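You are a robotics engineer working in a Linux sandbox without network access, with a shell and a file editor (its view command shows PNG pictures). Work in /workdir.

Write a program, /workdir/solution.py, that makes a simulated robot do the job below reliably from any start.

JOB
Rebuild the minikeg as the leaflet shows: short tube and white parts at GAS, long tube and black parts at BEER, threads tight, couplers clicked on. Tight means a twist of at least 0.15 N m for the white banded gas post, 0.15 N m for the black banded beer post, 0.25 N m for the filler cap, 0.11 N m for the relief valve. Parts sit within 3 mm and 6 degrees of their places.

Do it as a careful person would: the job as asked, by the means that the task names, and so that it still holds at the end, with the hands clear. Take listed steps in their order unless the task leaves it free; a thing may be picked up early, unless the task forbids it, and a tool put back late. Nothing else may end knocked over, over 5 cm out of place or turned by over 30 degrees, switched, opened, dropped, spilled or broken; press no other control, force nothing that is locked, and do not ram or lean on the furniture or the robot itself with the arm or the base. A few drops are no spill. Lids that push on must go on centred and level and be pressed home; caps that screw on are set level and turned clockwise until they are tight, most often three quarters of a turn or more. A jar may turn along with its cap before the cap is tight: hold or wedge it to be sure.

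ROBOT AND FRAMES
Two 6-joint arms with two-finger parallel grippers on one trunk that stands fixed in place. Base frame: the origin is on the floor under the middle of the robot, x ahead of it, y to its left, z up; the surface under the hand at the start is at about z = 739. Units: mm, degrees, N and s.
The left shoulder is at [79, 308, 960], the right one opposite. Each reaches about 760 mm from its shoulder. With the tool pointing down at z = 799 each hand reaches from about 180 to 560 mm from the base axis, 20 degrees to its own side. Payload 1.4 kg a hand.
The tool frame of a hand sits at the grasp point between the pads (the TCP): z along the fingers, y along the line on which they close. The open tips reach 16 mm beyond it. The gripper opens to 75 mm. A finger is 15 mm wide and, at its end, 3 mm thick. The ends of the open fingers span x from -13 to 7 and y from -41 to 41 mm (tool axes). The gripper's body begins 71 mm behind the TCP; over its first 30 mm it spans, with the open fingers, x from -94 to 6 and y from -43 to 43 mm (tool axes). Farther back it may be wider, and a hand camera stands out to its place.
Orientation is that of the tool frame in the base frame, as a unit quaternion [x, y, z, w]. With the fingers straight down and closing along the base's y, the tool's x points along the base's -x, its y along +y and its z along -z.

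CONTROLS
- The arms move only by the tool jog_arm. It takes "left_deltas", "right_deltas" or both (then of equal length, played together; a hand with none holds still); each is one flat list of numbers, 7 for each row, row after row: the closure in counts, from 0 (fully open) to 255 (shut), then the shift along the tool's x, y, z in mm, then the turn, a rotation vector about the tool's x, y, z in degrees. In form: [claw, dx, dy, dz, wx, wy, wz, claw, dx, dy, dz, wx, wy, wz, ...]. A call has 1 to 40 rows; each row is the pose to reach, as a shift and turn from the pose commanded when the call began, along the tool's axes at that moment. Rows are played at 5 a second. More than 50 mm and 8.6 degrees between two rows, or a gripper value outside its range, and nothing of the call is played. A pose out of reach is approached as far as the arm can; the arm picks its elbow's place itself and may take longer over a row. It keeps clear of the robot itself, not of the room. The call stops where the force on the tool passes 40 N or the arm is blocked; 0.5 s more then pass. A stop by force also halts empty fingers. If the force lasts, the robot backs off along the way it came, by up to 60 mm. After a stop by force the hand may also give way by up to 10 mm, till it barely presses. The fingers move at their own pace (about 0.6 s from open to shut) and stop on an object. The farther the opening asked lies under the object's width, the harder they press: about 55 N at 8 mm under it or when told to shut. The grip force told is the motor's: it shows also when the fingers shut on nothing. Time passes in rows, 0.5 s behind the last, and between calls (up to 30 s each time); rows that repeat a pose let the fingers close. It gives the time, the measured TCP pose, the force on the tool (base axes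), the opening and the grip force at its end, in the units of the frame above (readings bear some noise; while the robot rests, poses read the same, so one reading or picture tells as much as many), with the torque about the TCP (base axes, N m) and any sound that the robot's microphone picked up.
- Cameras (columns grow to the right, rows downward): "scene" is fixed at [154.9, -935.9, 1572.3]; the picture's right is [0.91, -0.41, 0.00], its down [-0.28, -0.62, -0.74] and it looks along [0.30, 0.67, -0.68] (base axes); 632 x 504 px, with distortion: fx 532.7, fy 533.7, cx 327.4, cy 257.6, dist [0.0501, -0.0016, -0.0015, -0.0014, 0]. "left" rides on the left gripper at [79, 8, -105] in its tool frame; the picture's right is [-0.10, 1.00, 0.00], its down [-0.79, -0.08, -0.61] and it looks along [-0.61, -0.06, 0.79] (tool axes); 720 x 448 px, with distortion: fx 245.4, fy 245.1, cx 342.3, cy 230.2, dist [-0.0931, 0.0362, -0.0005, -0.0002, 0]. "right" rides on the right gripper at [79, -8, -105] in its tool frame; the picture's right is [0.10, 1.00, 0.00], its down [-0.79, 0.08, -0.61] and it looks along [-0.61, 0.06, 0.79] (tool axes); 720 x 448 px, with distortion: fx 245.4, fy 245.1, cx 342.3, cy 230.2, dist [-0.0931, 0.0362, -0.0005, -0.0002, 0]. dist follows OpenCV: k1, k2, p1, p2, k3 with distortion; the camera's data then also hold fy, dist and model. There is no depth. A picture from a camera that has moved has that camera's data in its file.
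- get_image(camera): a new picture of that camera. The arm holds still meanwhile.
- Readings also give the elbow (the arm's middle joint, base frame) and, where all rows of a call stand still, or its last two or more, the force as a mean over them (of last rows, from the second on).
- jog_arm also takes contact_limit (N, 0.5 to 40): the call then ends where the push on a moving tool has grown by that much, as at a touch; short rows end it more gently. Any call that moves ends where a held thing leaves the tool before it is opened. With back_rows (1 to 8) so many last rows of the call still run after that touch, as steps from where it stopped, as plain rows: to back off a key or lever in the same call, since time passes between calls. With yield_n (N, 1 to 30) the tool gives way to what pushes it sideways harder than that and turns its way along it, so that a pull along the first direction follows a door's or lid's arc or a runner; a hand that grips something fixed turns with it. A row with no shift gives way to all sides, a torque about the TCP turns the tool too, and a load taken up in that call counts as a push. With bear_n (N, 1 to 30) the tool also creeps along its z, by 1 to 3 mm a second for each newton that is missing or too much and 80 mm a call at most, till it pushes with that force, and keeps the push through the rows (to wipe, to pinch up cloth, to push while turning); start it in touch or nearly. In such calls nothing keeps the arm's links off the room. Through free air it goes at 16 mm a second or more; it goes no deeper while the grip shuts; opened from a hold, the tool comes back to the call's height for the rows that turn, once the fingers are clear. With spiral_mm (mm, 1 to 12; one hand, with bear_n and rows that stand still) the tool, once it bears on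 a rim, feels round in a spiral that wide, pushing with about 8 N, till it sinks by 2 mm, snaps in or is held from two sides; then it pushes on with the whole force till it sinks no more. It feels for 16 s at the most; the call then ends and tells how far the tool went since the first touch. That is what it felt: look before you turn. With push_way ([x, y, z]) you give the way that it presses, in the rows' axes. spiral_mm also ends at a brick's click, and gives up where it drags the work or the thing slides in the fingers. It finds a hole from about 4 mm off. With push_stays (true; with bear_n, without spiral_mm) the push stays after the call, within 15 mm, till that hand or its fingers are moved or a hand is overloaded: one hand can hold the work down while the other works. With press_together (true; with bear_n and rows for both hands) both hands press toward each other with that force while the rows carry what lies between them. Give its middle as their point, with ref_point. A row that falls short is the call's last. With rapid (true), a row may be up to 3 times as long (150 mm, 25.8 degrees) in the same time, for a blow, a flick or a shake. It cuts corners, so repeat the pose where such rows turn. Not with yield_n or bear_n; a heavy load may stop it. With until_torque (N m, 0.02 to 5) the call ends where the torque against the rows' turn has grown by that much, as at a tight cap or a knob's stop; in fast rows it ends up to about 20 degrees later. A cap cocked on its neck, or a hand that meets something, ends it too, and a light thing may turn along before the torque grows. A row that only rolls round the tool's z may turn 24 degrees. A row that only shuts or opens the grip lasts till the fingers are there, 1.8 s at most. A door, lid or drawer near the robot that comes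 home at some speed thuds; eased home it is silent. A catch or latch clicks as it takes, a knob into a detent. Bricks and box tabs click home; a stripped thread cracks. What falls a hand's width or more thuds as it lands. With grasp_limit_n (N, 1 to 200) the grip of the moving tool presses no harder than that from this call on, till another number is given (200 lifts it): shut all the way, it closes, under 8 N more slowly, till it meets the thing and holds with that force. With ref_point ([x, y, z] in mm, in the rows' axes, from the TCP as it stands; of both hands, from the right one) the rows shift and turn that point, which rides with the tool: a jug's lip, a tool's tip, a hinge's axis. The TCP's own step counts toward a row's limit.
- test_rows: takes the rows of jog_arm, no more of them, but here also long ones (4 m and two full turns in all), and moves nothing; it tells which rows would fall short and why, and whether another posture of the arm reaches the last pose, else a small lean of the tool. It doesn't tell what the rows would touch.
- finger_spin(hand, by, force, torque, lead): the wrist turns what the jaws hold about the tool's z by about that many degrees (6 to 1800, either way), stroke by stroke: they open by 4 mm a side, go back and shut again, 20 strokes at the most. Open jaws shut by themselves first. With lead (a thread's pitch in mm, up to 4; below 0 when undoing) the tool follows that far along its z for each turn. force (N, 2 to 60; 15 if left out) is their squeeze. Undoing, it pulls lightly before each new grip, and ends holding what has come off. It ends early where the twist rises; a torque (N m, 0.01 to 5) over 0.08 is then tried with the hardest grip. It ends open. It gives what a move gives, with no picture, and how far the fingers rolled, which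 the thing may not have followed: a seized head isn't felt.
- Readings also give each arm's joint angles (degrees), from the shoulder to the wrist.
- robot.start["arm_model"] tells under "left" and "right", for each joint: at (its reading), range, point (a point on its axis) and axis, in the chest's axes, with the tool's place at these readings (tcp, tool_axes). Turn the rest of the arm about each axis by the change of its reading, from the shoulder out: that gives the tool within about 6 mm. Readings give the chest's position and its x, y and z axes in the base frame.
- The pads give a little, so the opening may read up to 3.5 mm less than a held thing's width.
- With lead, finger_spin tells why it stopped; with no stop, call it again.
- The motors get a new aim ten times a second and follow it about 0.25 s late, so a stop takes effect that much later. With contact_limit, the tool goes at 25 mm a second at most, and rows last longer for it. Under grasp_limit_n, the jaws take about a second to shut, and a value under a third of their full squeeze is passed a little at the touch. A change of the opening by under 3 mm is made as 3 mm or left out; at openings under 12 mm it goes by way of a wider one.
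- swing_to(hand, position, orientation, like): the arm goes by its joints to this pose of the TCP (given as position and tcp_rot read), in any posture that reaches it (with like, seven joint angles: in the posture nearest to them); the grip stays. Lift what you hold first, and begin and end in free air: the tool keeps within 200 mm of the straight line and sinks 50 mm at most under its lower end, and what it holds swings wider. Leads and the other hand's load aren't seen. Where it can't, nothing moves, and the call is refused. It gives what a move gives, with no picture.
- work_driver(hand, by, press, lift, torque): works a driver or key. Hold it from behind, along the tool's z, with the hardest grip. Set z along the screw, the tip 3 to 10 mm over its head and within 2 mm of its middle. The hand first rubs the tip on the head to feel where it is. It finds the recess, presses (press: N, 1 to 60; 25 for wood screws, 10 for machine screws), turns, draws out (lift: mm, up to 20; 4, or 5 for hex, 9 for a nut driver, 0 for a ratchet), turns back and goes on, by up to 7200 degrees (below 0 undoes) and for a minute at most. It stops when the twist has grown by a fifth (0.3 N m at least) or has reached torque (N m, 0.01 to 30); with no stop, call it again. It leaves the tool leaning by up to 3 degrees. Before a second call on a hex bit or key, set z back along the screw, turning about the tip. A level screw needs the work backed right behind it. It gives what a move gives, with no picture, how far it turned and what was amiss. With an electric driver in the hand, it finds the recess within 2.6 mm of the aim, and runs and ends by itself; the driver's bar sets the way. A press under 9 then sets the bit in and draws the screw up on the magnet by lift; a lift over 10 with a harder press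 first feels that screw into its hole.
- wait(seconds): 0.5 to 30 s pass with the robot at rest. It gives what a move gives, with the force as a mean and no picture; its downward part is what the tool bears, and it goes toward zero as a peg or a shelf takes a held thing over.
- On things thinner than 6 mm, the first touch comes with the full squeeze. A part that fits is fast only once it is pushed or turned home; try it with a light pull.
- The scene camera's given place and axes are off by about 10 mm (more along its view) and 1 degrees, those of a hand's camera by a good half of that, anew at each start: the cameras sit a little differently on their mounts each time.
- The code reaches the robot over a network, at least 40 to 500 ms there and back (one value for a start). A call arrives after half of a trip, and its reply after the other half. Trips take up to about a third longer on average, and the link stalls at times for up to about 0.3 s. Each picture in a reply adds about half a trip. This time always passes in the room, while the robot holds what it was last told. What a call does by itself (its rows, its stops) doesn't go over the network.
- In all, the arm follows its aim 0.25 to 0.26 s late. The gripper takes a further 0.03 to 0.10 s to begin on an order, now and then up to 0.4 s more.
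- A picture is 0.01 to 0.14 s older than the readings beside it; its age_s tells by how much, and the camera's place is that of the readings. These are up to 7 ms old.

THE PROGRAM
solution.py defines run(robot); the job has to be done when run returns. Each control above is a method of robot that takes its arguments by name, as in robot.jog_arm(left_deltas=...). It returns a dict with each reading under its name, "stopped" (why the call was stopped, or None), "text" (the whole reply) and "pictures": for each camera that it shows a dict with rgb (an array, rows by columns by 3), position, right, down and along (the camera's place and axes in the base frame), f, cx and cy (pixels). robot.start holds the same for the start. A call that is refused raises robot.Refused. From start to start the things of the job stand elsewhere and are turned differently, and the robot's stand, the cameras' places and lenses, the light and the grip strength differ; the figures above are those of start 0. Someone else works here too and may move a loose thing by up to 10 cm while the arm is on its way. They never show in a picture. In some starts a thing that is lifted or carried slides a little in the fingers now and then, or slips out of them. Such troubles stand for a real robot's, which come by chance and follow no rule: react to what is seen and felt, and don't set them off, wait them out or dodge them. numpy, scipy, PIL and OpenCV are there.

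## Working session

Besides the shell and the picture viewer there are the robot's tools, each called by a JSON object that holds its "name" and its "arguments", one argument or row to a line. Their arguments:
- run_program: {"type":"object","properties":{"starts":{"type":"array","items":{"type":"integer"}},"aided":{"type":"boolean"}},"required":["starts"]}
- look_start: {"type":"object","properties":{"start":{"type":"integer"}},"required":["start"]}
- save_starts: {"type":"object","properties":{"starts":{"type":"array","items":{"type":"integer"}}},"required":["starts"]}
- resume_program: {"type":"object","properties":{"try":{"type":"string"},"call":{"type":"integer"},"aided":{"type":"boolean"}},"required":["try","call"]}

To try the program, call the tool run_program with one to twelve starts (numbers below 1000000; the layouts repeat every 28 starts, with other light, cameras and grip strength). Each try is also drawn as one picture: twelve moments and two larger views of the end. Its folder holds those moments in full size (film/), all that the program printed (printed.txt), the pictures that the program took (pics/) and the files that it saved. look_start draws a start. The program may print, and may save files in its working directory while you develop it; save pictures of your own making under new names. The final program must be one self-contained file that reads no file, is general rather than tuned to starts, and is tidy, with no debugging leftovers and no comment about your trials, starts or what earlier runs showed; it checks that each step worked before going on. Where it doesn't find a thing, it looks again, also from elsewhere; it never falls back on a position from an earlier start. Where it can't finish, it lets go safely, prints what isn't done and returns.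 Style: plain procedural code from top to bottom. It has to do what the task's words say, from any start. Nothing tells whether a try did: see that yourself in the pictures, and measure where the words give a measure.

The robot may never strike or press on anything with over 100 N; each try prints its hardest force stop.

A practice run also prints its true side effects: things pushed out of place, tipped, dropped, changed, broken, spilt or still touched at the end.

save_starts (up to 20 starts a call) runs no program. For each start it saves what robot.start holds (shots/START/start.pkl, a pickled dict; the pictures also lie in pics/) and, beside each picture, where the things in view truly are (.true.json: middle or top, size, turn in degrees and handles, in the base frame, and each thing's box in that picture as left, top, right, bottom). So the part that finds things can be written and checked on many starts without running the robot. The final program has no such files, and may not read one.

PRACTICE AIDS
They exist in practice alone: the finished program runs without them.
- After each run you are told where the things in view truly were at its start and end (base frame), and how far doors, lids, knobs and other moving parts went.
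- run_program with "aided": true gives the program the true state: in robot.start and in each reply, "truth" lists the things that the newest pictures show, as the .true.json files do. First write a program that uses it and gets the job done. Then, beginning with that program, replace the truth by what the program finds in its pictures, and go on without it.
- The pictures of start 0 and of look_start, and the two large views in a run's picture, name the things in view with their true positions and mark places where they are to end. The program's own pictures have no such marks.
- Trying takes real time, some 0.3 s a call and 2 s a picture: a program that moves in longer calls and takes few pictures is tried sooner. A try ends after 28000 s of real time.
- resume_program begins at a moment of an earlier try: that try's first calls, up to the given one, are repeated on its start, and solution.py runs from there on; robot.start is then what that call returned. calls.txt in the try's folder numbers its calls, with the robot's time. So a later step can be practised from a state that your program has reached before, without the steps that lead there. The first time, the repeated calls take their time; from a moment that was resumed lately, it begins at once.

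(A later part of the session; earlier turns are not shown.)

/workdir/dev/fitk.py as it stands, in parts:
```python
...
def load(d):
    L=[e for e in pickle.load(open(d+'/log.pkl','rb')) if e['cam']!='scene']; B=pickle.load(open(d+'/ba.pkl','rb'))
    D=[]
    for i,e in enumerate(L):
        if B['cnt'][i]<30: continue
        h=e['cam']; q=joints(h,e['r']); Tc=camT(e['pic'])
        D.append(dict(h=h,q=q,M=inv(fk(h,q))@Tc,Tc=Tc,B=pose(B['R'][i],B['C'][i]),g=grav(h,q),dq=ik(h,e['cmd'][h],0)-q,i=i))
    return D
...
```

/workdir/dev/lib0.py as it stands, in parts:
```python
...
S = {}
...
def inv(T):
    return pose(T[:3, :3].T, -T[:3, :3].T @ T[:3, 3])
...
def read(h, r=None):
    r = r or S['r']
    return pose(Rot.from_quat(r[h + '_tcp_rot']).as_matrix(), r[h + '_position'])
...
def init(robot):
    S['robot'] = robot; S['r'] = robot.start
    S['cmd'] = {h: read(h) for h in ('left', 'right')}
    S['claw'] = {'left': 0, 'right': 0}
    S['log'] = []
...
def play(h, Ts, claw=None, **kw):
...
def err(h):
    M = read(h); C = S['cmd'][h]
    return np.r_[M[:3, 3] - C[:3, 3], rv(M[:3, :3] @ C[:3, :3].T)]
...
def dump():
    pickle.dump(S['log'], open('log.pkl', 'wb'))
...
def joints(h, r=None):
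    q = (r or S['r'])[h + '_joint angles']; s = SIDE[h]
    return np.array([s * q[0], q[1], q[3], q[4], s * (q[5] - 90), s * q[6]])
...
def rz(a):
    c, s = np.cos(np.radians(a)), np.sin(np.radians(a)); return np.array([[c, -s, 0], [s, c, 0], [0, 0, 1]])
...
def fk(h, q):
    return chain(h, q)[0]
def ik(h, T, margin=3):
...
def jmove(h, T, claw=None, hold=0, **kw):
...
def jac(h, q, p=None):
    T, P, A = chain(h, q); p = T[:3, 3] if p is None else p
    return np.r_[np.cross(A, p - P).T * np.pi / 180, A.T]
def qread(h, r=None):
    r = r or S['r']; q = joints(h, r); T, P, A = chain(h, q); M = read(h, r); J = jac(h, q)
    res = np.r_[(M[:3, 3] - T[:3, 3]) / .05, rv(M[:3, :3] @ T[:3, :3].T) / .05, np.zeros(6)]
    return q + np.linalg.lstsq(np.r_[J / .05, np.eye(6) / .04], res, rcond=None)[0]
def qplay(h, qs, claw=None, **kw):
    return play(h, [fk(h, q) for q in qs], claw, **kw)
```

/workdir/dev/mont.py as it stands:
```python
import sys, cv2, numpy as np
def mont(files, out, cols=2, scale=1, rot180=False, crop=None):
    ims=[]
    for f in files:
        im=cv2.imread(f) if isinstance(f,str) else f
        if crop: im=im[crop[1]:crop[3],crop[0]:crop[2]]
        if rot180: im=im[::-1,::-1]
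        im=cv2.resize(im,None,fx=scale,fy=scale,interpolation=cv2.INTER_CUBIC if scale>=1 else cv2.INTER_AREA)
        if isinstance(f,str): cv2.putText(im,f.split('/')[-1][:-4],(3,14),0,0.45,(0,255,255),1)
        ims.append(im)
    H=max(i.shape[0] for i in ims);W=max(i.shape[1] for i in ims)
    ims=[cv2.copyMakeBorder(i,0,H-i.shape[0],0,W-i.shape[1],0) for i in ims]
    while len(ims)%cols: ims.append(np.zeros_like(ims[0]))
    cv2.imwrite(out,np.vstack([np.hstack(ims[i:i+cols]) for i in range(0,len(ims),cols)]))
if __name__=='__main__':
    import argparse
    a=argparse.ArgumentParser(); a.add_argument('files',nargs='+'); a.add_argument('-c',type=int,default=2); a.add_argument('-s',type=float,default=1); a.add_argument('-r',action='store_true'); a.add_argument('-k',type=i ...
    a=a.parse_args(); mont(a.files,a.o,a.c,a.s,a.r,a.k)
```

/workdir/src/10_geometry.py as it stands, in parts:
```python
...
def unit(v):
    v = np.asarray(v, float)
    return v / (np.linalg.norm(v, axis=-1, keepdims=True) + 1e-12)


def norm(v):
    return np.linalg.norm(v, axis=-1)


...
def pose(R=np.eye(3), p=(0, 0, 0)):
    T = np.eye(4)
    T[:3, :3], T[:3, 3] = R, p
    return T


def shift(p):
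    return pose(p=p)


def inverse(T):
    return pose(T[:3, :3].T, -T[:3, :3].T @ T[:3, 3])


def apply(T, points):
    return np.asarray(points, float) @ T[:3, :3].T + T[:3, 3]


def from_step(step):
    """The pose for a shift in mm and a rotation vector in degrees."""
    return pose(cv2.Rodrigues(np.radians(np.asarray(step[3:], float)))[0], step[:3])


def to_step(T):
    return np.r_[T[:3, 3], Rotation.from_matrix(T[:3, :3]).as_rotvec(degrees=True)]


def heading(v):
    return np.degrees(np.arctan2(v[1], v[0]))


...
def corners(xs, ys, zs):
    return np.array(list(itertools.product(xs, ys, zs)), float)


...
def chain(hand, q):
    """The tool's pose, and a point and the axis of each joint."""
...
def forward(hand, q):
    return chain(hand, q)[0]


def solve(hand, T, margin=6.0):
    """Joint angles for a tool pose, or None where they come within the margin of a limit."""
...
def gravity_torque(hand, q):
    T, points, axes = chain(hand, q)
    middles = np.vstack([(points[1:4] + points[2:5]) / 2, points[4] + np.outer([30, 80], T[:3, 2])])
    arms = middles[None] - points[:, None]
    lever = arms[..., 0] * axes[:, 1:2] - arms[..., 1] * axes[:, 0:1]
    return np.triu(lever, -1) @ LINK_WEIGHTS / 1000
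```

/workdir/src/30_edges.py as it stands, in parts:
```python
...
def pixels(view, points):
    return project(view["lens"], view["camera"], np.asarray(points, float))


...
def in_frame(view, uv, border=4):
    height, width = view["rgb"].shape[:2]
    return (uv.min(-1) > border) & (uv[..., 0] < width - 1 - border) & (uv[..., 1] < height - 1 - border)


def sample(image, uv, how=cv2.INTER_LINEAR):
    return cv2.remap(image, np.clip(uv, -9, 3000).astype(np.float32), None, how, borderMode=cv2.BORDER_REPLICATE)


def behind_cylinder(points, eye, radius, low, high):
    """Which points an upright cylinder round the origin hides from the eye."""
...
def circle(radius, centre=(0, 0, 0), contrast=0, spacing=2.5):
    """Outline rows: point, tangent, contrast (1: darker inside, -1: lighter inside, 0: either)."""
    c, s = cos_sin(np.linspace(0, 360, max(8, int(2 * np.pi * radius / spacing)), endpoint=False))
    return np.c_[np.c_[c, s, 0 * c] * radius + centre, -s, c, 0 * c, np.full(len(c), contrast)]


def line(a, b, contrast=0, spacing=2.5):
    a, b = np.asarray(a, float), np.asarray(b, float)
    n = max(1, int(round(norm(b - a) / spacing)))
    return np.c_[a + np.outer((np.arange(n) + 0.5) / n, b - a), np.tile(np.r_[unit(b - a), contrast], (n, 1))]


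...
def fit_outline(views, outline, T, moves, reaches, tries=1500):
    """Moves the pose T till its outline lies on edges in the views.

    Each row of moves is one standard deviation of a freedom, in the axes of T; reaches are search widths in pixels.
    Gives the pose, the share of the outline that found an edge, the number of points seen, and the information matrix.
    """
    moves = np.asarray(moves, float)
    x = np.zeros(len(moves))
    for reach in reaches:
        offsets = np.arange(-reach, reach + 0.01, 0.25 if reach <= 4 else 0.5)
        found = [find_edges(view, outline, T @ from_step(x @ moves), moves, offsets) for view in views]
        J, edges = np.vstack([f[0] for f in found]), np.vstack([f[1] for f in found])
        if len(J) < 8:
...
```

```bash
cd /workdir; cat > src/20_hand.py <<'E'

# ---------------------------------------------------------------- the hands and where they truly are

CAMERA_MOUNT = {"left": from_step([78.93, 7.53, -103.81, -28.44, -31.41, 91.75]),
                "right": from_step([78.15, -6.80, -104.14, -30.55, -27.73, 81.10])}
# Sections through a finger in tool axes: z, front x, back x, thickness.
FINGER = np.array([[16.3, 4.3, -10.8, 3.4], [6.3, 4.7, -19.8, 4.9], [-3.7, 5.1, -26.5, 6.2], [-13.7, 5.6, -32.9, 7.9],
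                   [-23.7, 6.0, -39.3, 11.8], [-33.7, 6.4, -45.9, 15.4], [-43.7, 6.8, -53.2, 19.2], [-53.7, 7.2, -70.0, 22.6]])
# An arm's errors: six joint offsets, six joint sags per N m, and the camera's step on its mount.
ERROR_MEAN = np.r_[0, 0, 0, 2.2, 0, 0, 0, 0.05, 0.1, 0.4, 0.4, 0, np.zeros(6)]
ERROR_SPREAD = np.r_[1, 0.7, 1, 2, 2, 2.5, 0.001, 0.02, 0.08, 0.4, 0.4, 0.001, 3.5, 3.5, 7.5, 0.45, 0.45, 0.45]
errors = {hand: ERROR_MEAN.copy() for hand in HANDS}


def joint_error(hand, q, error):
    return error[:6] + error[6:12] * gravity_torque(hand, q)


def true_joints(hand, q):
    return q + joint_error(hand, q, errors[hand])


def motor_joints(hand, q):
    return q - joint_error(hand, q - joint_error(hand, q, errors[hand]), errors[hand])


def mount(hand):
    return CAMERA_MOUNT[hand] @ from_step(errors[hand][12:])


def camera_at(hand, q, error):
    return forward(hand, q + joint_error(hand, q, error)) @ CAMERA_MOUNT[hand] @ from_step(error[12:])


def finger_piece(first, last, side):
    return np.vstack([corners((front, back), (0, side * thick), [z]) for z, front, back, thick in FINGER[first:last + 1]])


# Convex pieces of a hand: the side of the finger that they ride on (0: none), and their corners.
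HAND_PIECES = [(side, piece) for side in (-1, 1) for piece in
               (finger_piece(0, 3, side), finger_piece(3, 7, side), corners((-94, 8), (0, side * 27), (-71, -53)))]
HAND_PIECES += [(0, corners((-94, 8), (-43, 43), (-101, -60))), (0, corners((-74, -14), (-30, 30), (-200, -101))),
                (0, corners((-14, 70), (-12, 12), (-125, -112))), (0, corners((68, 106), (-24, 24), (-134, -96)))]
HAND_PLANES = [(side, np.unique(ConvexHull(piece).equations.round(5), axis=0)) for side, piece in HAND_PIECES]


def hand_hulls(tool, gap, margin):
    return [(tool @ shift(Y * side * gap / 2), planes, margin) for side, planes in HAND_PLANES]


def finger_outline(hand, gap):
    """The fingers' edges as the hand's own camera sees them."""
    rows = [line([7.5, MIRROR[hand] * -10 - 8, -60.2], [7.5, MIRROR[hand] * -10 + 8, -60.2], -1, 1.5)] if gap > 70 else []
    for side in (-1, 1):
        z, front, back, thick = FINGER.T
        outer = np.c_[front, side * (gap / 2 + thick), z]
        inner = np.c_[back, side * (gap / 2 + 1.3) + 0 * z, z]
        rows += [line(a, b, -side) for a, b in zip(outer, outer[1:])]
        rows += [line(a, b, side) for a, b in zip(inner, inner[1:-1]) if gap > 30]
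        rows.append(line([front[0], side * (gap / 2 + 1.2) - 0.5, z[0]], [front[0], side * (gap / 2 + 1.2) + 0.5, z[0]], -1, 0.3))
    return np.vstack(rows)


def make_view(name, picture, readings):
    """A picture together with the arms' state when it was taken."""
    U, _, V = np.linalg.svd(np.c_[picture["right"], picture["down"], picture["along"]])
    view = dict(name=name, rgb=picture["rgb"].astype(np.float32), camera=pose(U @ V, picture["position"]), cylinders=[],
                lens={key: np.asarray(picture[key], float) for key in ("f", "fy", "cx", "cy", "dist")},
                q={hand: read_joints(hand, readings) for hand in HANDS},
                gap={hand: readings[hand + "_gripper_width"] for hand in HANDS})
    view["faint"] = 2.0 + 0.04 * float(np.median(view["rgb"][::8, ::8]))
    if name in HANDS:
        q = solve(name, view["camera"] @ inverse(CAMERA_MOUNT[name]), -20)
        view["q"][name] = view["q"][name] if q is None else q
    return place_view(view)


def place_view(view):
    """Puts the view's camera and the hands that block it where the calibration says they were."""
    view["hulls"] = []
    for hand in HANDS:
        tool = forward(hand, true_joints(hand, view["q"][hand]))
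        if hand == view["name"]:
            view["camera"] = tool @ mount(hand)
            view["hulls"] += hand_hulls(tool, view["gap"][hand], 0.5)[:-2]
        else:
            view["hulls"] += hand_hulls(tool, view["gap"][hand], 1.0)
    return view


def read_joints(hand, readings):
    """The motors' angles, sharpened by the tool pose that is read with them."""
    a, sign = readings[hand + "_joint angles"], MIRROR[hand]
    q = np.array([sign * a[0], a[1], a[3], a[4], sign * (a[5] - 90), sign * a[6]])
    T, points, axes = chain(hand, q)
    J = np.r_[np.radians(np.cross(axes, T[:3, 3] - points)).T, axes.T, np.eye(6)]
    turn = Rotation.from_quat(readings[hand + "_tcp_rot"]) * Rotation.from_matrix(T[:3, :3].T)
    miss = np.r_[readings[hand + "_position"] - T[:3, 3], turn.as_rotvec(degrees=True), np.zeros(6)]
    return q + np.linalg.lstsq(J, miss, rcond=None)[0]

E
cat > src/40_keg.py <<'E'

# ---------------------------------------------------------------- the keg, and calibration against it

# The keg's frame lies in the middle of its lid.
GAS, BEER, NECK = np.array([-48.0, -28, 0]), np.array([48.0, -28, 0]), np.array([0, 36.0, 0])
KEG_RADIUS, LID_HEIGHT, STUB_HEIGHT, NECK_HEIGHT = 85.0, 128.0, 15.0, 24.0
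keg = dict(pose=None, fitted=[])
sightings = []


def keg_outline(eye):
    rows = [circle(KEG_RADIUS, Z * 1.6, 0, 4)]
    for port, contrast in ((GAS, -1), (BEER, 1)):
        rows += [circle(19, port, contrast), circle(13.5, port, -contrast)]
        if not any(np.array_equal(port, place) for place, _, _ in keg["fitted"]):
            rows.append(circle(4.1, port + Z * 12.8, 1))
    if not any(np.array_equal(NECK, place) and top > NECK_HEIGHT for place, _, top in keg["fitted"]):
        rows.append(circle(17.7, NECK + Z * 22, 1))
    return np.vstack(rows)


def keg_cylinders(T):
    uprights = [(GAS, 9.0, STUB_HEIGHT - 2.5), (BEER, 9.0, STUB_HEIGHT - 2.5), (NECK, 23.5, NECK_HEIGHT - 2.5)] + keg["fitted"]
    return [(T @ shift(place), radius, 0, top) for place, radius, top in uprights] + [(T, KEG_RADIUS, -LID_HEIGHT, -1)]


def fit_keg(view, T, spread, reaches):
    """The keg's pose as this view alone shows it."""
    def outline(eye):
        rows = keg_outline(eye)
        for place, radius, low, high in keg_cylinders(np.eye(4))[:-1]:
            rows = rows[~behind_cylinder(rows[:, :3] - place[:3, 3], eye - place[:3, 3], radius, low, high)]
        return rows
    fit = fit_outline([dict(view, cylinders=[])], outline, T, np.diag(spread), reaches)
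    fit["information"] = fit["information"] / np.outer(spread, spread)
    return fit


def top_view(view, image, xs, ys, z):
    """The image laid onto a level plane, and where the view shows that plane."""
    grid = np.stack(np.broadcast_arrays(xs[:, None], ys[None], z), -1)
    uv = pixels(view, grid)
    return sample(image, uv), in_frame(view, uv)


def ring_mean(image, inner, outer):
    r = np.hypot(*np.mgrid[-int(outer):int(outer) + 1, -int(outer):int(outer) + 1])
    kernel = ((r >= inner) & (r <= outer)).astype(np.float32)
    return cv2.filter2D(image, -1, kernel / kernel.sum())


def search_keg(view, lid):
    """Looks for the lid's black ring, white ring and dark neck anywhere on the bench."""
    cell = 2.0
    xs, ys = np.arange(100, 720, cell), np.arange(-450, 400, cell)
    grey = np.log(view["rgb"].mean(2) + 15)
    flat, shown = top_view(view, grey, xs, ys, lid)
    high, _ = top_view(view, grey, xs, ys, lid + 22)
    ring, around = ring_mean(flat, 7, 9.2), ring_mean(flat, 10.5, 13)
    rough = np.sqrt(np.maximum(ring_mean(flat ** 2, 10.5, 13) - around ** 2 + ring_mean(flat ** 2, 7, 9.2) - ring ** 2, 0))
    contrast = (ring - around) / (rough + 0.05)
    hole = ring_mean(high, 11, 16) - ring_mean(high, 0, 7)
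    maps = [cv2.dilate(np.clip(m, 0, 1.5) * shown, np.ones((7, 7))) for m in (contrast, -contrast, hole)]
    guesses = []
    for yaw in range(0, 360, 6):
        total = sum(np.roll(m, -np.rint(rz(yaw) @ port / cell)[:2].astype(int), (0, 1)) for m, port in zip(maps, (GAS, BEER, NECK)))
        total = cv2.blur(total, (5, 5))
        i, j = np.unravel_index(total.argmax(), total.shape)
        guesses.append((total[i, j], yaw, xs[i], ys[j]))
    fits = [fit_keg(view, pose(rz(yaw), (x, y, lid)), [20, 20, 20, 5, 5, 5], (14, 7, 3)) for _, yaw, x, y in sorted(guesses)[-3:]]
    return max(fits, key=lambda fit: fit["match"] * min(fit["points"], 200))


def keg_seen(fit):
    return fit["match"] > 0.55 and fit["points"] > 110


def note_keg(view, fit):
    """Keeps the keg's pose in the camera as a measurement, loosened by the play in the joints."""
    spread = np.linalg.inv(fit["information"] + 1e-4 * np.eye(6)) + np.diag(np.array([0.5, 0.5, 0.5, 0.12, 0.12, 0.12]) ** 2)
    sightings.append(dict(hand=view["name"], q=view["q"][view["name"]], seen=inverse(view["camera"]) @ fit["pose"],
                          weight=np.linalg.cholesky(np.linalg.inv(spread)).T))


def note_fingers(views):
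    """Measures the camera's place on its mount by the fingers' outline."""
    hand = views[0]["name"]
    nominal, outlines = CAMERA_MOUNT[hand], {}
    for view in views:
        rows = finger_outline(hand, view["gap"][hand])
        rows = np.c_[apply(inverse(nominal), rows[:, :3]), rows[:, 3:6] @ nominal[:3, :3], rows[:, 6]]
        alone = dict(view, camera=np.eye(4), hulls=[], cylinders=[])
        fit = max((fit_outline([alone], lambda eye: rows, np.eye(4), np.diag(ERROR_SPREAD[12:]), (30, 10, 4, 2)) for _ in range(3)),
                  key=lambda fit: fit["match"])
        if fit["match"] > 0.45:
            information = fit["information"] / np.outer(ERROR_SPREAD[12:], ERROR_SPREAD[12:])
            sightings.append(dict(hand=hand, q=None, seen=fit["pose"], weight=np.linalg.cholesky(information + 1e-6 * np.eye(6)).T))
            errors[hand][12:] = to_step(inverse(fit["pose"]))
    return any(s["hand"] == hand and s["q"] is None for s in sightings)


def calibrate():
    """Finds both arms' errors and the keg's place from all sightings so far."""
    def miss(sighting, error, place):
        if sighting["q"] is None:
            expected = inverse(from_step(error[12:]))
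        else:
            expected = inverse(camera_at(sighting["hand"], sighting["q"], error)) @ pose(rz(place[3]), place[:3])
        return sighting["weight"] @ to_step(inverse(sighting["seen"]) @ expected)

    x = np.r_[errors["left"], errors["right"], keg["pose"][:3, 3], heading(keg["pose"][:3, 0])]
    prior = np.r_[ERROR_SPREAD, ERROR_SPREAD, np.full(4, 1e3)] ** -2.0
    for turn in range(4):
        H, slope = np.diag(prior), prior * (x - np.r_[ERROR_MEAN, ERROR_MEAN, x[36:]])
        for sighting in sightings:
            used = np.r_[18 * HANDS.index(sighting["hand"]) + np.arange(18), 36:40]
            r = miss(sighting, x[used[:18]], x[36:])
            if "J" not in sighting or norm(x[used] - sighting["at"]) > 3:
                sighting["at"] = x[used]
                sighting["J"] = np.array([miss(sighting, *np.split(x[used] + d, [18])) - r for d in 1e-3 * np.eye(22)]).T * 1e3
            trust = 1 / (1 + r @ r / 20) if turn else 1.0
            H[np.ix_(used, used)] += trust * sighting["J"].T @ sighting["J"]
            slope[used] += trust * sighting["J"].T @ r
        x = x - np.linalg.solve(H, slope)
    errors["left"], errors["right"], keg["pose"] = x[:18], x[18:36], pose(rz(x[39]), x[36:39])

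E
cat > dev/off.py <<'E'
import glob,pickle,sys,time,json,os
sys.path.insert(0,'/workdir/dev')
for _f in sorted(glob.glob('/workdir/src/*.py')): exec(compile(open(_f).read(),_f,'exec'))
from mont import mont
np.set_printoptions(precision=2,suppress=True,linewidth=170)
def overlay(view,sets,centre=None,half=60,scale=4,gamma=1):
    im=view['rgb'][...,::-1]
    im=(255*(np.clip(im,0,255)/255)**gamma).astype(np.uint8)
    if centre is None: u0=v0=0
    else:
        c=pixels(view,centre); u0,v0=int(np.clip(c[0],0,im.shape[1]))-half,int(np.clip(c[1],0,im.shape[0]))-half
        im=cv2.copyMakeBorder(im,half,half,half,half,0)[v0+half:v0+3*half,u0+half:u0+3*half]
    im=cv2.resize(im,None,fx=scale,fy=scale,interpolation=cv2.INTER_CUBIC)
    for P,col in zip(sets,[(0,255,0),(0,0,255),(255,255,0),(255,0,255)]*9):
        for u,v in np.clip((pixels(view,P)-[u0,v0]+.5)*scale-.5,-99,9999): cv2.circle(im,(int(round(u)),int(round(v))),0 if scale<2 else 1,col,-1)
    return im[::-1,::-1].copy() if view['name']!='scene' else im
def start_truth(s):
    th={}
    for c in ('scene','left','right'):
        for t in json.load(open(f'/workdir/shots/{s}/pics/000_{c}.true.json'))['things']: th[t['name'],tuple(t['centre'])]=t
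    return list(th.values())
E
cat > dev/c1.py <<'E'
exec(open('/workdir/dev/off.py').read())
for s in (6,9,1):
    sightings.clear(); errors.update({h:ERROR_MEAN.copy() for h in HANDS})
    st=pickle.load(open(f'shots/{s}/start.pkl','rb'))
    for h in HANDS: note_fingers([make_view(h,st['pictures'][h],st)])
    L=pickle.load(open(f'runs/006_start{s}/log.pkl','rb')); V=[make_view(e['cam'],e['pic'],e['r']) for e in L]
    t=time.time(); F=[search_keg(v,866) for v in V[::4]]; print(time.time()-t,[(round(float(f['match']),2),f['points']) for f in F])
    for v,f in zip(V[::4],F):
        if keg_seen(f): note_keg(v,f); keg['pose']=f['pose']
    for rnd in range(2):
        t=time.time(); calibrate(); calibrate(); print('keg',keg['pose'][:3,3],heading(keg['pose'][:3,0]),[(t['centre'],t['yaw']) for t in start_truth(s) if t['name']=='minikeg'],time.time()-t)
        if rnd: print(errors['left'],errors['right'],sep='\n')
        E=[]
        for v in V:
            f=fit_keg(place_view(v),keg['pose'],[8,8,8,3,3,3],(6,2))
            if keg_seen(f):
                E.append(np.r_[f['pose'][:3,3]-keg['pose'][:3,3],to_step(inverse(keg['pose'])@f['pose'])[3:],unit(keg['pose'][:3,3]-v['camera'][:3,3])@(f['pose'][:3,3]-keg['pose'][:3,3])])
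                if not rnd: note_keg(v,f)
        print(len(E),np.mean(E,0),np.std(E,0))
    pickle.dump((errors,keg),open(f'tmp/cal{s}.pkl','wb'))
L=pickle.load(open('runs/009_start1/log.pkl','rb')); ims=[]
for e in [L[i] for i in (9,11,12)]:
    v=make_view(e['cam'],e['pic'],e['r']); T=forward('right',true_joints('right',v['q']['right'])); P=[]
    for side,pc in HAND_PIECES:
        for a,b in itertools.combinations(pc,2):
            if (abs(a-b)<.01).sum()>=2 or 9<abs(a[2]-b[2])<11 and norm(a-b)<20 and (a[1]==0)==(b[1]==0) and a[0]*b[0]>0: P.append(apply(T@shift(Y*side*v['gap']['right']/2),line(a,b,0,4)[:,:3]))
    ims.append(overlay(v,[np.vstack(P)],apply(T,[-20,0,-70]),110,2))
mont(ims,'tmp/a.png',3)
E
export OMP_NUM_THREADS=1; time python3 dev/c1.py
```

```text
1.8545575141906738 [(0.78, 312), (0.81, 325), (0.77, 297), (0.79, 346), (0.74, 293), (0.74, 322), (0.75, 314), (0.84, 317), (0.84, 319), (0.81, 317), (0.77, 316), (0.76, 327), (0.86, 242)]
keg [332.27 -80.41 863.96] 111.21771209680149 [([344.0, -79.0, 812.0], 111.0)] 0.11890363693237305
50 [-0.02  0.2  -0.06  0.16 -0.09 -0.02  0.03] [0.92 0.97 0.74 0.26 0.3  0.16 0.77]
keg [331.9  -80.01 867.24] 111.24086768351857 [([344.0, -79.0, 812.0], 111.0)] 0.5116989612579346
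[-0.55  0.01 -0.61  2.54 -1.31 -0.06  0.    0.02  0.14  0.24 -0.03  0.   -1.95  1.93 -6.51 -0.08 -0.29  0.24]
[-0.19 -0.43 -0.12  2.88  0.4   1.54  0.    0.03  0.08  0.38  0.53  0.   -3.9  -5.16 18.53 -0.37 -0.2   0.12]
50 [-0.05  0.01 -0.03  0.13 -0.04 -0.01  0.04] [0.78 0.89 0.67 0.26 0.31 0.19 0.66]
1.6544737815856934 [(0.82, 291), (0.78, 312), (0.81, 325), (0.76, 345), (0.73, 321), (0.81, 310), (0.8, 316), (0.84, 243), (0.82, 299), (0.79, 301), (0.75, 322), (0.82, 325), (0.81, 321)]
keg [377.2  -67.28 866.79] 83.10419729064526 [([388.0, -60.0, 811.0], 84.0)] 0.12009263038635254
52 [-0.14  0.42 -0.03  0.12  0.05  0.03  0.11] [0.92 1.02 0.84 0.22 0.27 0.19 0.93]
keg [377.03 -66.94 866.28] 83.16726804780043 [([388.0, -60.0, 811.0], 84.0)] 0.27976393699645996
[-0.91 -0.21 -0.62  1.09  0.32 -0.13  0.    0.04  0.15  0.05  0.16  0.    3.09 -0.14 -0.97  0.32  0.47  0.11]
[-1.03 -0.55  0.46  3.15  0.04 -1.4   0.    0.04  0.06  0.38  0.48  0.   -1.47  0.96  7.81 -0.66  0.02 -0.41]
52 [-0.12  0.05 -0.05  0.11  0.03  0.02  0.11] [0.84 1.   0.72 0.19 0.25 0.18 0.9 ]
1.5786099433898926 [(0.83, 317), (0.78, 290), (0.82, 325), (0.69, 341), (0.79, 286), (0.8, 320), (0.8, 325), (0.8, 264), (0.76, 319), (0.74, 322), (0.8, 289), (0.79, 321), (0.8, 221)]
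keg [426.79 -53.17 870.32] 49.47023524462943 [([434.0, -54.0, 815.0], 49.0)] 0.11857795715332031
52 [-0.2   0.09 -0.24  0.13  0.13  0.06  0.17] [0.81 1.05 0.99 0.29 0.29 0.19 0.77]
keg [426.41 -51.63 871.31] 49.72158186634206 [([434.0, -54.0, 815.0], 49.0)] 0.27635931968688965
[ 0.89  0.01 -0.88  3.71 -0.15 -0.92  0.    0.06  0.12  0.07 -0.01  0.   -2.92 -1.58  0.48 -0.51 -0.15 -0.01]
[-0.11 -0.43 -0.2   1.18 -1.78 -2.98  0.    0.03  0.08  0.31  0.03  0.   -6.62 -4.93  7.68 -0.41 -0.65  0.17]
52 [-0.02  0.05 -0.04  0.09  0.1   0.03  0.13] [0.7  0.91 0.81 0.22 0.27 0.18 0.67]
real	0m11.149s
user	0m10.585s
sys	0m0.552s
```

View /workdir/tmp/a.png

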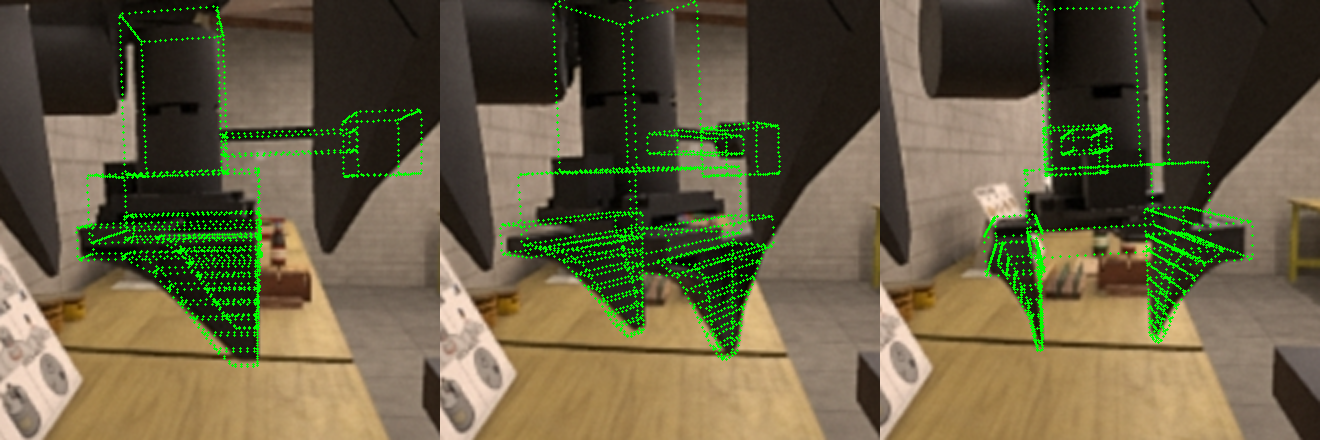

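```bash
cd /workdir; cat > dev/c2.py <<'E'
exec(open('/workdir/dev/off.py').read())
from scipy.optimize import least_squares
for s in (6,9,1):
    sightings.clear(); e_,k_=pickle.load(open(f'tmp/cal{s}.pkl','rb'))
    st=pickle.load(open(f'shots/{s}/start.pkl','rb'))
    for h in HANDS: note_fingers([make_view(h,st['pictures'][h],st)])
    errors.update(e_); keg.update(k_)
    L=pickle.load(open(f'runs/006_start{s}/log.pkl','rb')); prev={h:read_joints(h,st) for h in HANDS}
    for e in L:
        v=make_view(e['cam'],e['pic'],e['r']); f=fit_keg(v,keg['pose'],[8,8,8,3,3,3],(6,2)); h=e['cam']
        if keg_seen(f): note_keg(v,f); sightings[-1].update(dq=solve(h,e['cmd'][h],-9)-v['q'][h],mv=v['q'][h]-prev[h],g=gravity_torque(h,v['q'][h]),q2=read_joints(h,e['r']))
        prev[h]=v['q'][h]
    print('pic-read',np.std([x['q']-x['q2'] for x in sightings[2:]],0))
    kt=[t['centre'] for t in start_truth(s) if t['name']=='minikeg'][0]
    EX=dict(s=np.full(6,.2),v=np.full(6,.2),b=np.array([3,3,3,.5,.5,.01]),n=np.full(6,.01),k=np.full(2,.3),e=np.full(12,.3))
    for use in ('','s','v','vb','vn','vk','vbnk'):
        sp=np.concatenate([ERROR_SPREAD]+[EX[u] for u in use]); n=len(sp); mu=np.r_[ERROR_MEAN,np.zeros(n-18)]
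        def f(x,raw=False):
            R=[]
            for g in sightings:
                y=x[:n] if g['hand']=='left' else x[n:2*n]; ex={};o=18
                for u in use: ex[u]=y[o:o+len(EX[u])]; o+=len(EX[u])
                if g['q'] is None: E=inverse(from_step(y[12:18]))
                else:
                    q=g['q']+y[:6]+y[6:12]*g['g']+ex.get('s',0)*np.tanh(g['dq']/.1)+ex.get('v',0)*np.tanh(g['mv']/.3)+ex.get('n',0)*(g['q']-[0,30,80,50,0,0])
                    q[3:5]+=ex.get('k',0)*np.tanh(g['g'][3:5]/.05)
                    C=forward(g['hand'],q)@CAMERA_MOUNT[g['hand']]@from_step(y[12:18])
                    if 'b' in ex: C=shift(ARM_BASE[g['hand']])@from_step(ex['b'])@shift(-ARM_BASE[g['hand']])@C
                    E=inverse(C)@pose(rz(x[-1]),x[-4:-1])
                r=to_step(inverse(g['seen'])@E); R.append(r if raw else g['weight']@r)
            return np.array(R) if raw else np.r_[np.ravel(R),(x[:n]-mu)/sp,(x[n:2*n]-mu)/sp]
        z=np.zeros(n-18); r=least_squares(f,np.r_[errors['left'],z,errors['right'],z,keg['pose'][:3,3],heading(keg['pose'][:3,0])],method='lm',ftol=1e-3)
        print(s,'%5s'%use,round(r.cost),f(r.x,True)[2:].std(0),r.x[-4:-1]-kt, r.x[18:n] if use in('v','vbnk') else '',r.x[n+18:2*n] if use in('v',) else '')
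E
export OMP_NUM_THREADS=1; time python3 dev/c2.py
```

```text
pic-read [0.04 0.05 0.12 0.11 0.05 0.04]
6       313 [0.82 0.86 0.66 0.25 0.29 0.17] [-12.25  -0.68  55.33]  
6     s 236 [0.63 0.67 0.6  0.26 0.27 0.14] [-11.74  -0.52  55.46]  
6     v 211 [0.63 0.51 0.61 0.25 0.27 0.12] [-11.43  -0.9   54.94] [-0.15 -0.06 -0.03  0.01 -0.07  0.  ] [-0.12 -0.11 -0.    0.03 -0.04 -0.06]
6    vb 136 [0.54 0.43 0.35 0.22 0.21 0.11] [-11.62  -0.17  55.44]  
6    vn 197 [0.63 0.45 0.58 0.24 0.26 0.12] [-11.23  -1.09  55.46]  
6    vk 208 [0.61 0.52 0.61 0.25 0.27 0.12] [-11.47  -0.88  54.72]  
6  vbnk 122 [0.5  0.38 0.32 0.21 0.21 0.12] [-11.9    0.01  55.47] [-0.15 -0.05 -0.02 -0.01 -0.07 -0.01 -0.3  -0.78  0.92 -0.11 -0.72 -0.    0.    0.    0.01  0.01 -0.   -0.    0.1   0.01] 
pic-read [0.04 0.05 0.06 0.05 0.07 0.03]
9       327 [1.03 0.84 0.74 0.18 0.23 0.18] [-10.8   -6.78  55.08]  
9     s 258 [0.87 0.75 0.68 0.18 0.22 0.14] [-10.24  -6.8   55.07]  
9     v 196 [0.69 0.57 0.71 0.18 0.21 0.12] [-9.78 -6.66 54.55] [-0.13 -0.01  0.03 -0.02 -0.03 -0.04] [-0.17 -0.1  -0.02 -0.01 -0.07 -0.04]
9    vb 131 [0.65 0.48 0.45 0.17 0.16 0.1 ] [-9.86 -5.46 54.75]  
9    vn 183 [0.64 0.5  0.66 0.18 0.21 0.11] [-10.04  -6.75  55.23]  
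9    vk 190 [0.66 0.56 0.71 0.18 0.21 0.12] [-9.73 -6.78 54.25]  
9  vbnk 116 [0.56 0.44 0.37 0.17 0.15 0.1 ] [-10.17  -5.66  55.3 ] [-0.15 -0.03  0.   -0.02 -0.06 -0.02 -1.2   0.14  1.39 -0.11 -0.79 -0.    0.    0.    0.01  0.01 -0.   -0.   -0.04 -0.01] 
pic-read [0.04 0.06 0.1  0.1  0.09 0.05]
1       371 [0.81 0.9  0.87 0.2  0.25 0.18] [-7.45  2.24 56.24]  
1     s 307 [0.74 0.78 0.81 0.18 0.25 0.14] [-7.29  2.29 55.88]  
1     v 274 [0.65 0.65 0.81 0.18 0.23 0.13] [-6.58  2.49 55.58] [-0.08 -0.03 -0.02  0.01 -0.03 -0.06] [-0.17 -0.05  0.03  0.03 -0.07 -0.04]
1    vb 137 [0.49 0.5  0.36 0.17 0.15 0.12] [-7.61  2.49 56.26]  
1    vn 265 [0.64 0.59 0.79 0.18 0.23 0.14] [-6.57  3.31 55.22]  
1    vk 271 [0.63 0.65 0.81 0.18 0.23 0.13] [-6.49  2.4  55.33]  
1  vbnk 129 [0.45 0.45 0.35 0.18 0.14 0.12] [-7.63  3.04 55.86] [-0.12 -0.06 -0.01 -0.01 -0.11 -0.01  0.84  0.94 -2.06 -0.07 -1.24  0.    0.    0.    0.    0.01 -0.   -0.    0.06  0.01] 
real	0m26.054s
user	0m25.936s
sys	0m0.112s
```

```bash
cd /workdir; cat > dev/e7.py <<'E'
def run(robot):
    init(robot)
    h='right'; out=[]; rng=np.random.default_rng(0); f=open('o.txt','w')
    def P(*a): print(*a,file=f,flush=True)
    D=np.array([.24,.75,.65,.48,.42,.33])
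    T=pose(tool(10,0),[400,-300,920]); jmove(h,T); q0=ik(h,T)
    for k in range(5):
        P('null',err(h),qread(h)-q0); play(h,[T])
    for k in range(4):
        T=pose(tool(rng.uniform(-40,40),rng.uniform(0,40)),[400,-330,920]+rng.uniform(-30,30,3)); jmove(h,T); o=[]
        for i in range(7):
            e=T[:3,3]-read(h)[:3,3]; o.append(e); C=S['cmd'][h].copy(); C[:3,3]+=e; play(h,[C,C])
        P('cart',*o)
    for k in range(6):
        T=pose(tool(rng.uniform(-40,40),rng.uniform(0,40)),[400,-330,920]+rng.uniform(-30,30,3)); jmove(h,T); o=[]; t=ik(h,T)
        for i in range(7):
            e=T[:3,3]-read(h)[:3,3]; o.append(e); q=qread(h); c=ik(h,S['cmd'][h],0)
            if i==0: d=t-q
            else:
                J=jac(h,q)[:3]; d=np.zeros(6); d[[1,3,4]]=np.linalg.solve(J[:,[1,3,4]],e)
            c=np.where(abs(d)>.06,q+d+np.sign(d)*D,c); qplay(h,[c,c])
        P('dead',*o)
        c=ik(h,S['cmd'][h],0); q=qread(h); c[1]=q[1]+D[1]; qplay(h,[c+[0,a,0,0,0,0] for a in (.5,1,1.5)]); q2=qread(h)
        P('  J2',q2-q,read(h)[:3,3]-fk(h,q+[0,q2[1]-q[1],0,0,0,0])[:3,3])
E
cat dev/lib0.py dev/e7.py | sed 's/precision=2/precision=1/' > solution.py
```

```text
(no output)
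```

{"name": "run_program", "arguments": {
  "starts": [1],
  "aided": true
}}

```text
start 1: the program ran to its end; ended at 104 s after 92 calls; force stops 0; side effects: none; picture: runs/010_start1/film.png
truly, at the start (base frame, mm): minikeg middle [434.0, -54.0, 815.0], turned 49.0 degrees; short gas tube middle [603.0, 30.0, 765.0], turned 66.0 degrees; poppet valve middle [254.0, 35.0, 745.0], turned -14.0 degrees; long beer tube middle [595.0, 210.0, 810.0], turned -79.0 degrees; poppet valve middle [244.0, 102.0, 753.0], turned 23.0 degrees; sealing ring middle [250.0, 37.0, 743.0], turned 91.0 degrees; white banded gas post middle [272.0, 325.0, 752.0], turned -67.0 degrees; gas coupler middle [428.0, -236.0, 753.0], turned 158.0 degrees; black banded beer post middle [651.0, 319.0, 752.0], turned 64.0 degrees; beer coupler middle [522.0, -268.0, 753.0], turned 70.0 degrees; filler cap middle [328.0, -283.0, 753.0], turned -20.0 degrees; relief valve middle [475.0, 288.0, 750.0], turned 106.0 degrees; parts block middle [427.0, 195.0, 748.0], turned -90.0 degrees; tube rack middle [601.0, 179.0, 757.0], turned -79.0 degrees
truly, at the end (base frame, mm): minikeg middle [434.0, -54.0, 815.0], turned 49.0 degrees; poppet valve middle [254.0, 35.0, 745.0], turned -14.0 degrees; long beer tube middle [595.0, 210.0, 810.0], turned -79.0 degrees; poppet valve middle [244.0, 102.0, 753.0], turned 23.0 degrees; sealing ring middle [250.0, 37.0, 743.0], turned 91.0 degrees; white banded gas post middle [272.0, 325.0, 752.0], turned -67.0 degrees; gas coupler middle [428.0, -236.0, 753.0], turned 158.0 degrees; black banded beer post middle [651.0, 319.0, 752.0], turned 64.0 degrees; beer coupler middle [522.0, -268.0, 753.0], turned 70.0 degrees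; filler cap middle [328.0, -283.0, 753.0], turned -20.0 degrees; relief valve middle [475.0, 288.0, 750.0], turned 106.0 degrees; parts block middle [427.0, 195.0, 748.0], turned -90.0 degrees; leaflet middle [742.0, -350.0, 872.0], turned -85.0 degrees; tube rack middle [601.0, 179.0, 757.0], turned -79.0 degrees
```

```bash
cd /workdir; cat runs/010_start1/o.txt
```

```text
null [-1.2  0.9  5.5  0.  -0.2 -0.2] [ 0.1 -0.6 -0.4  0.8 -0.   0.3]
null [-1.   0.   4.6  0.  -0.1 -0.2] [-0.  -0.5 -0.4  0.7 -0.   0.2]
null [-1.   0.   4.6  0.  -0.1 -0.2] [-0.  -0.5 -0.4  0.7 -0.   0.2]
null [-1.   0.   4.6  0.  -0.1 -0.2] [-0.  -0.5 -0.4  0.7 -0.   0.2]
null [-1.   0.   4.6  0.  -0.1 -0.2] [-0.  -0.5 -0.4  0.7 -0.   0.2]
cart [-0.9  0.2 -0.2] [1.8 0.1 1.4] [ 1.7 -0.1  1.4] [ 0.6 -0.1  0.5] [ 0.6 -0.1  0.5] [-1.2  0.2 -1.2] [-1.1  0.5 -1.2]
cart [1.3 3.9 2.3] [ 1.2 -2.   2.3] [ 0.9 -1.4  1.8] [-0.8 -0.4 -0.5] [-0.8 -0.4 -0.5] [-0.7  0.  -0.5] [-0.7  0.1 -0.7]
cart [ 1.1  0.9 -2. ] [-1.4  0.1 -0. ] [-1.5  0.2 -0. ] [ 0.8 -0.4  1.6] [ 1.1 -0.2  1.5] [ 1.2 -0.3  0.9] [-0.9  0.  -2.7]
cart [-0.1  1.   1.5] [-0.4 -0.3 -0.2] [-0.3 -0.  -1.1] [0.9 0.1 0.1] [0.9 0.1 0.1] [ 0.8 -0.1  0.2] [ 0.8 -0.1  0.3]
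dead [ 1.7 -0.8 -2.5] [ 0.2 -0.3 -1.2] [-0.4  1.9  0.2] [ 0.1 -0.4 -0.1] [1.  0.7 0.2] [-1.  -0.5  1.1] [0.5 0.7 0.7]
  J2 [ 0.1  1.7  0.  -0.  -0.   0. ] [-0.1  0.5 -0.2]
dead [-1.   0.1  1.4] [ 1.  -0.1 -0.1] [1.1 0.  2.7] [0.3 0.5 1.2] [-0.  -1.1 -0.7] [-1.   0.2  0.8] [ 1.2 -1.1  1.6]
  J2 [ 0.   1.8  0.2 -0.3  0.1  0. ] [ 0.2 -0.1 -0.4]
dead [ 1.2 -0.2 -1.3] [ 0.8  0.3 -0.3] [-1.  -0.1  0. ] [ 1.  -0.6  0.1] [0.8 0.7 0.4] [ 0.  -0.7 -0.8] [-0.1  0.4 -0.4]
  J2 [ 0.1  1.5  0.1 -0.2  0.   0. ] [ 0.5  0.5 -0.2]
dead [ 6.   1.1 -1. ] [0.4 0.  0.6] [-1.1  0.1 -0.6] [0.3 0.  0.5] [-0.1 -0.3 -0.6] [0.3 0.2 0.1] [-0.6 -0.4  1.1]
  J2 [-0.   1.7  0.1 -0.1 -0.1  0. ] [-0.   0.1 -0.3]
dead [ 1.1 -0.8  1.7] [-0.5  0.5 -1.8] [1.5 1.2 0.7] [-0.2 -0.5  0.6] [ 0.3  0.9 -0.9] [ 0.1 -0.5 -0.1] [-0.7  1.2  0.1]
  J2 [-0.   1.9  0.1  0.5 -0.1  0. ] [-2.6  0.4 -0.2]
dead [0.8 0.1 0.1] [ 0.5  0.5 -0. ] [-1.4  0.1  0.3] [1.  0.  0.5] [-1.1  0.4 -0.2] [ 1.2 -0.5 -2.4] [-0.   0.4 -0.7]
  J2 [ 0.1  1.3  0.1 -0.4  0.  -0. ] [ 1.3  0.2 -0.5]
```

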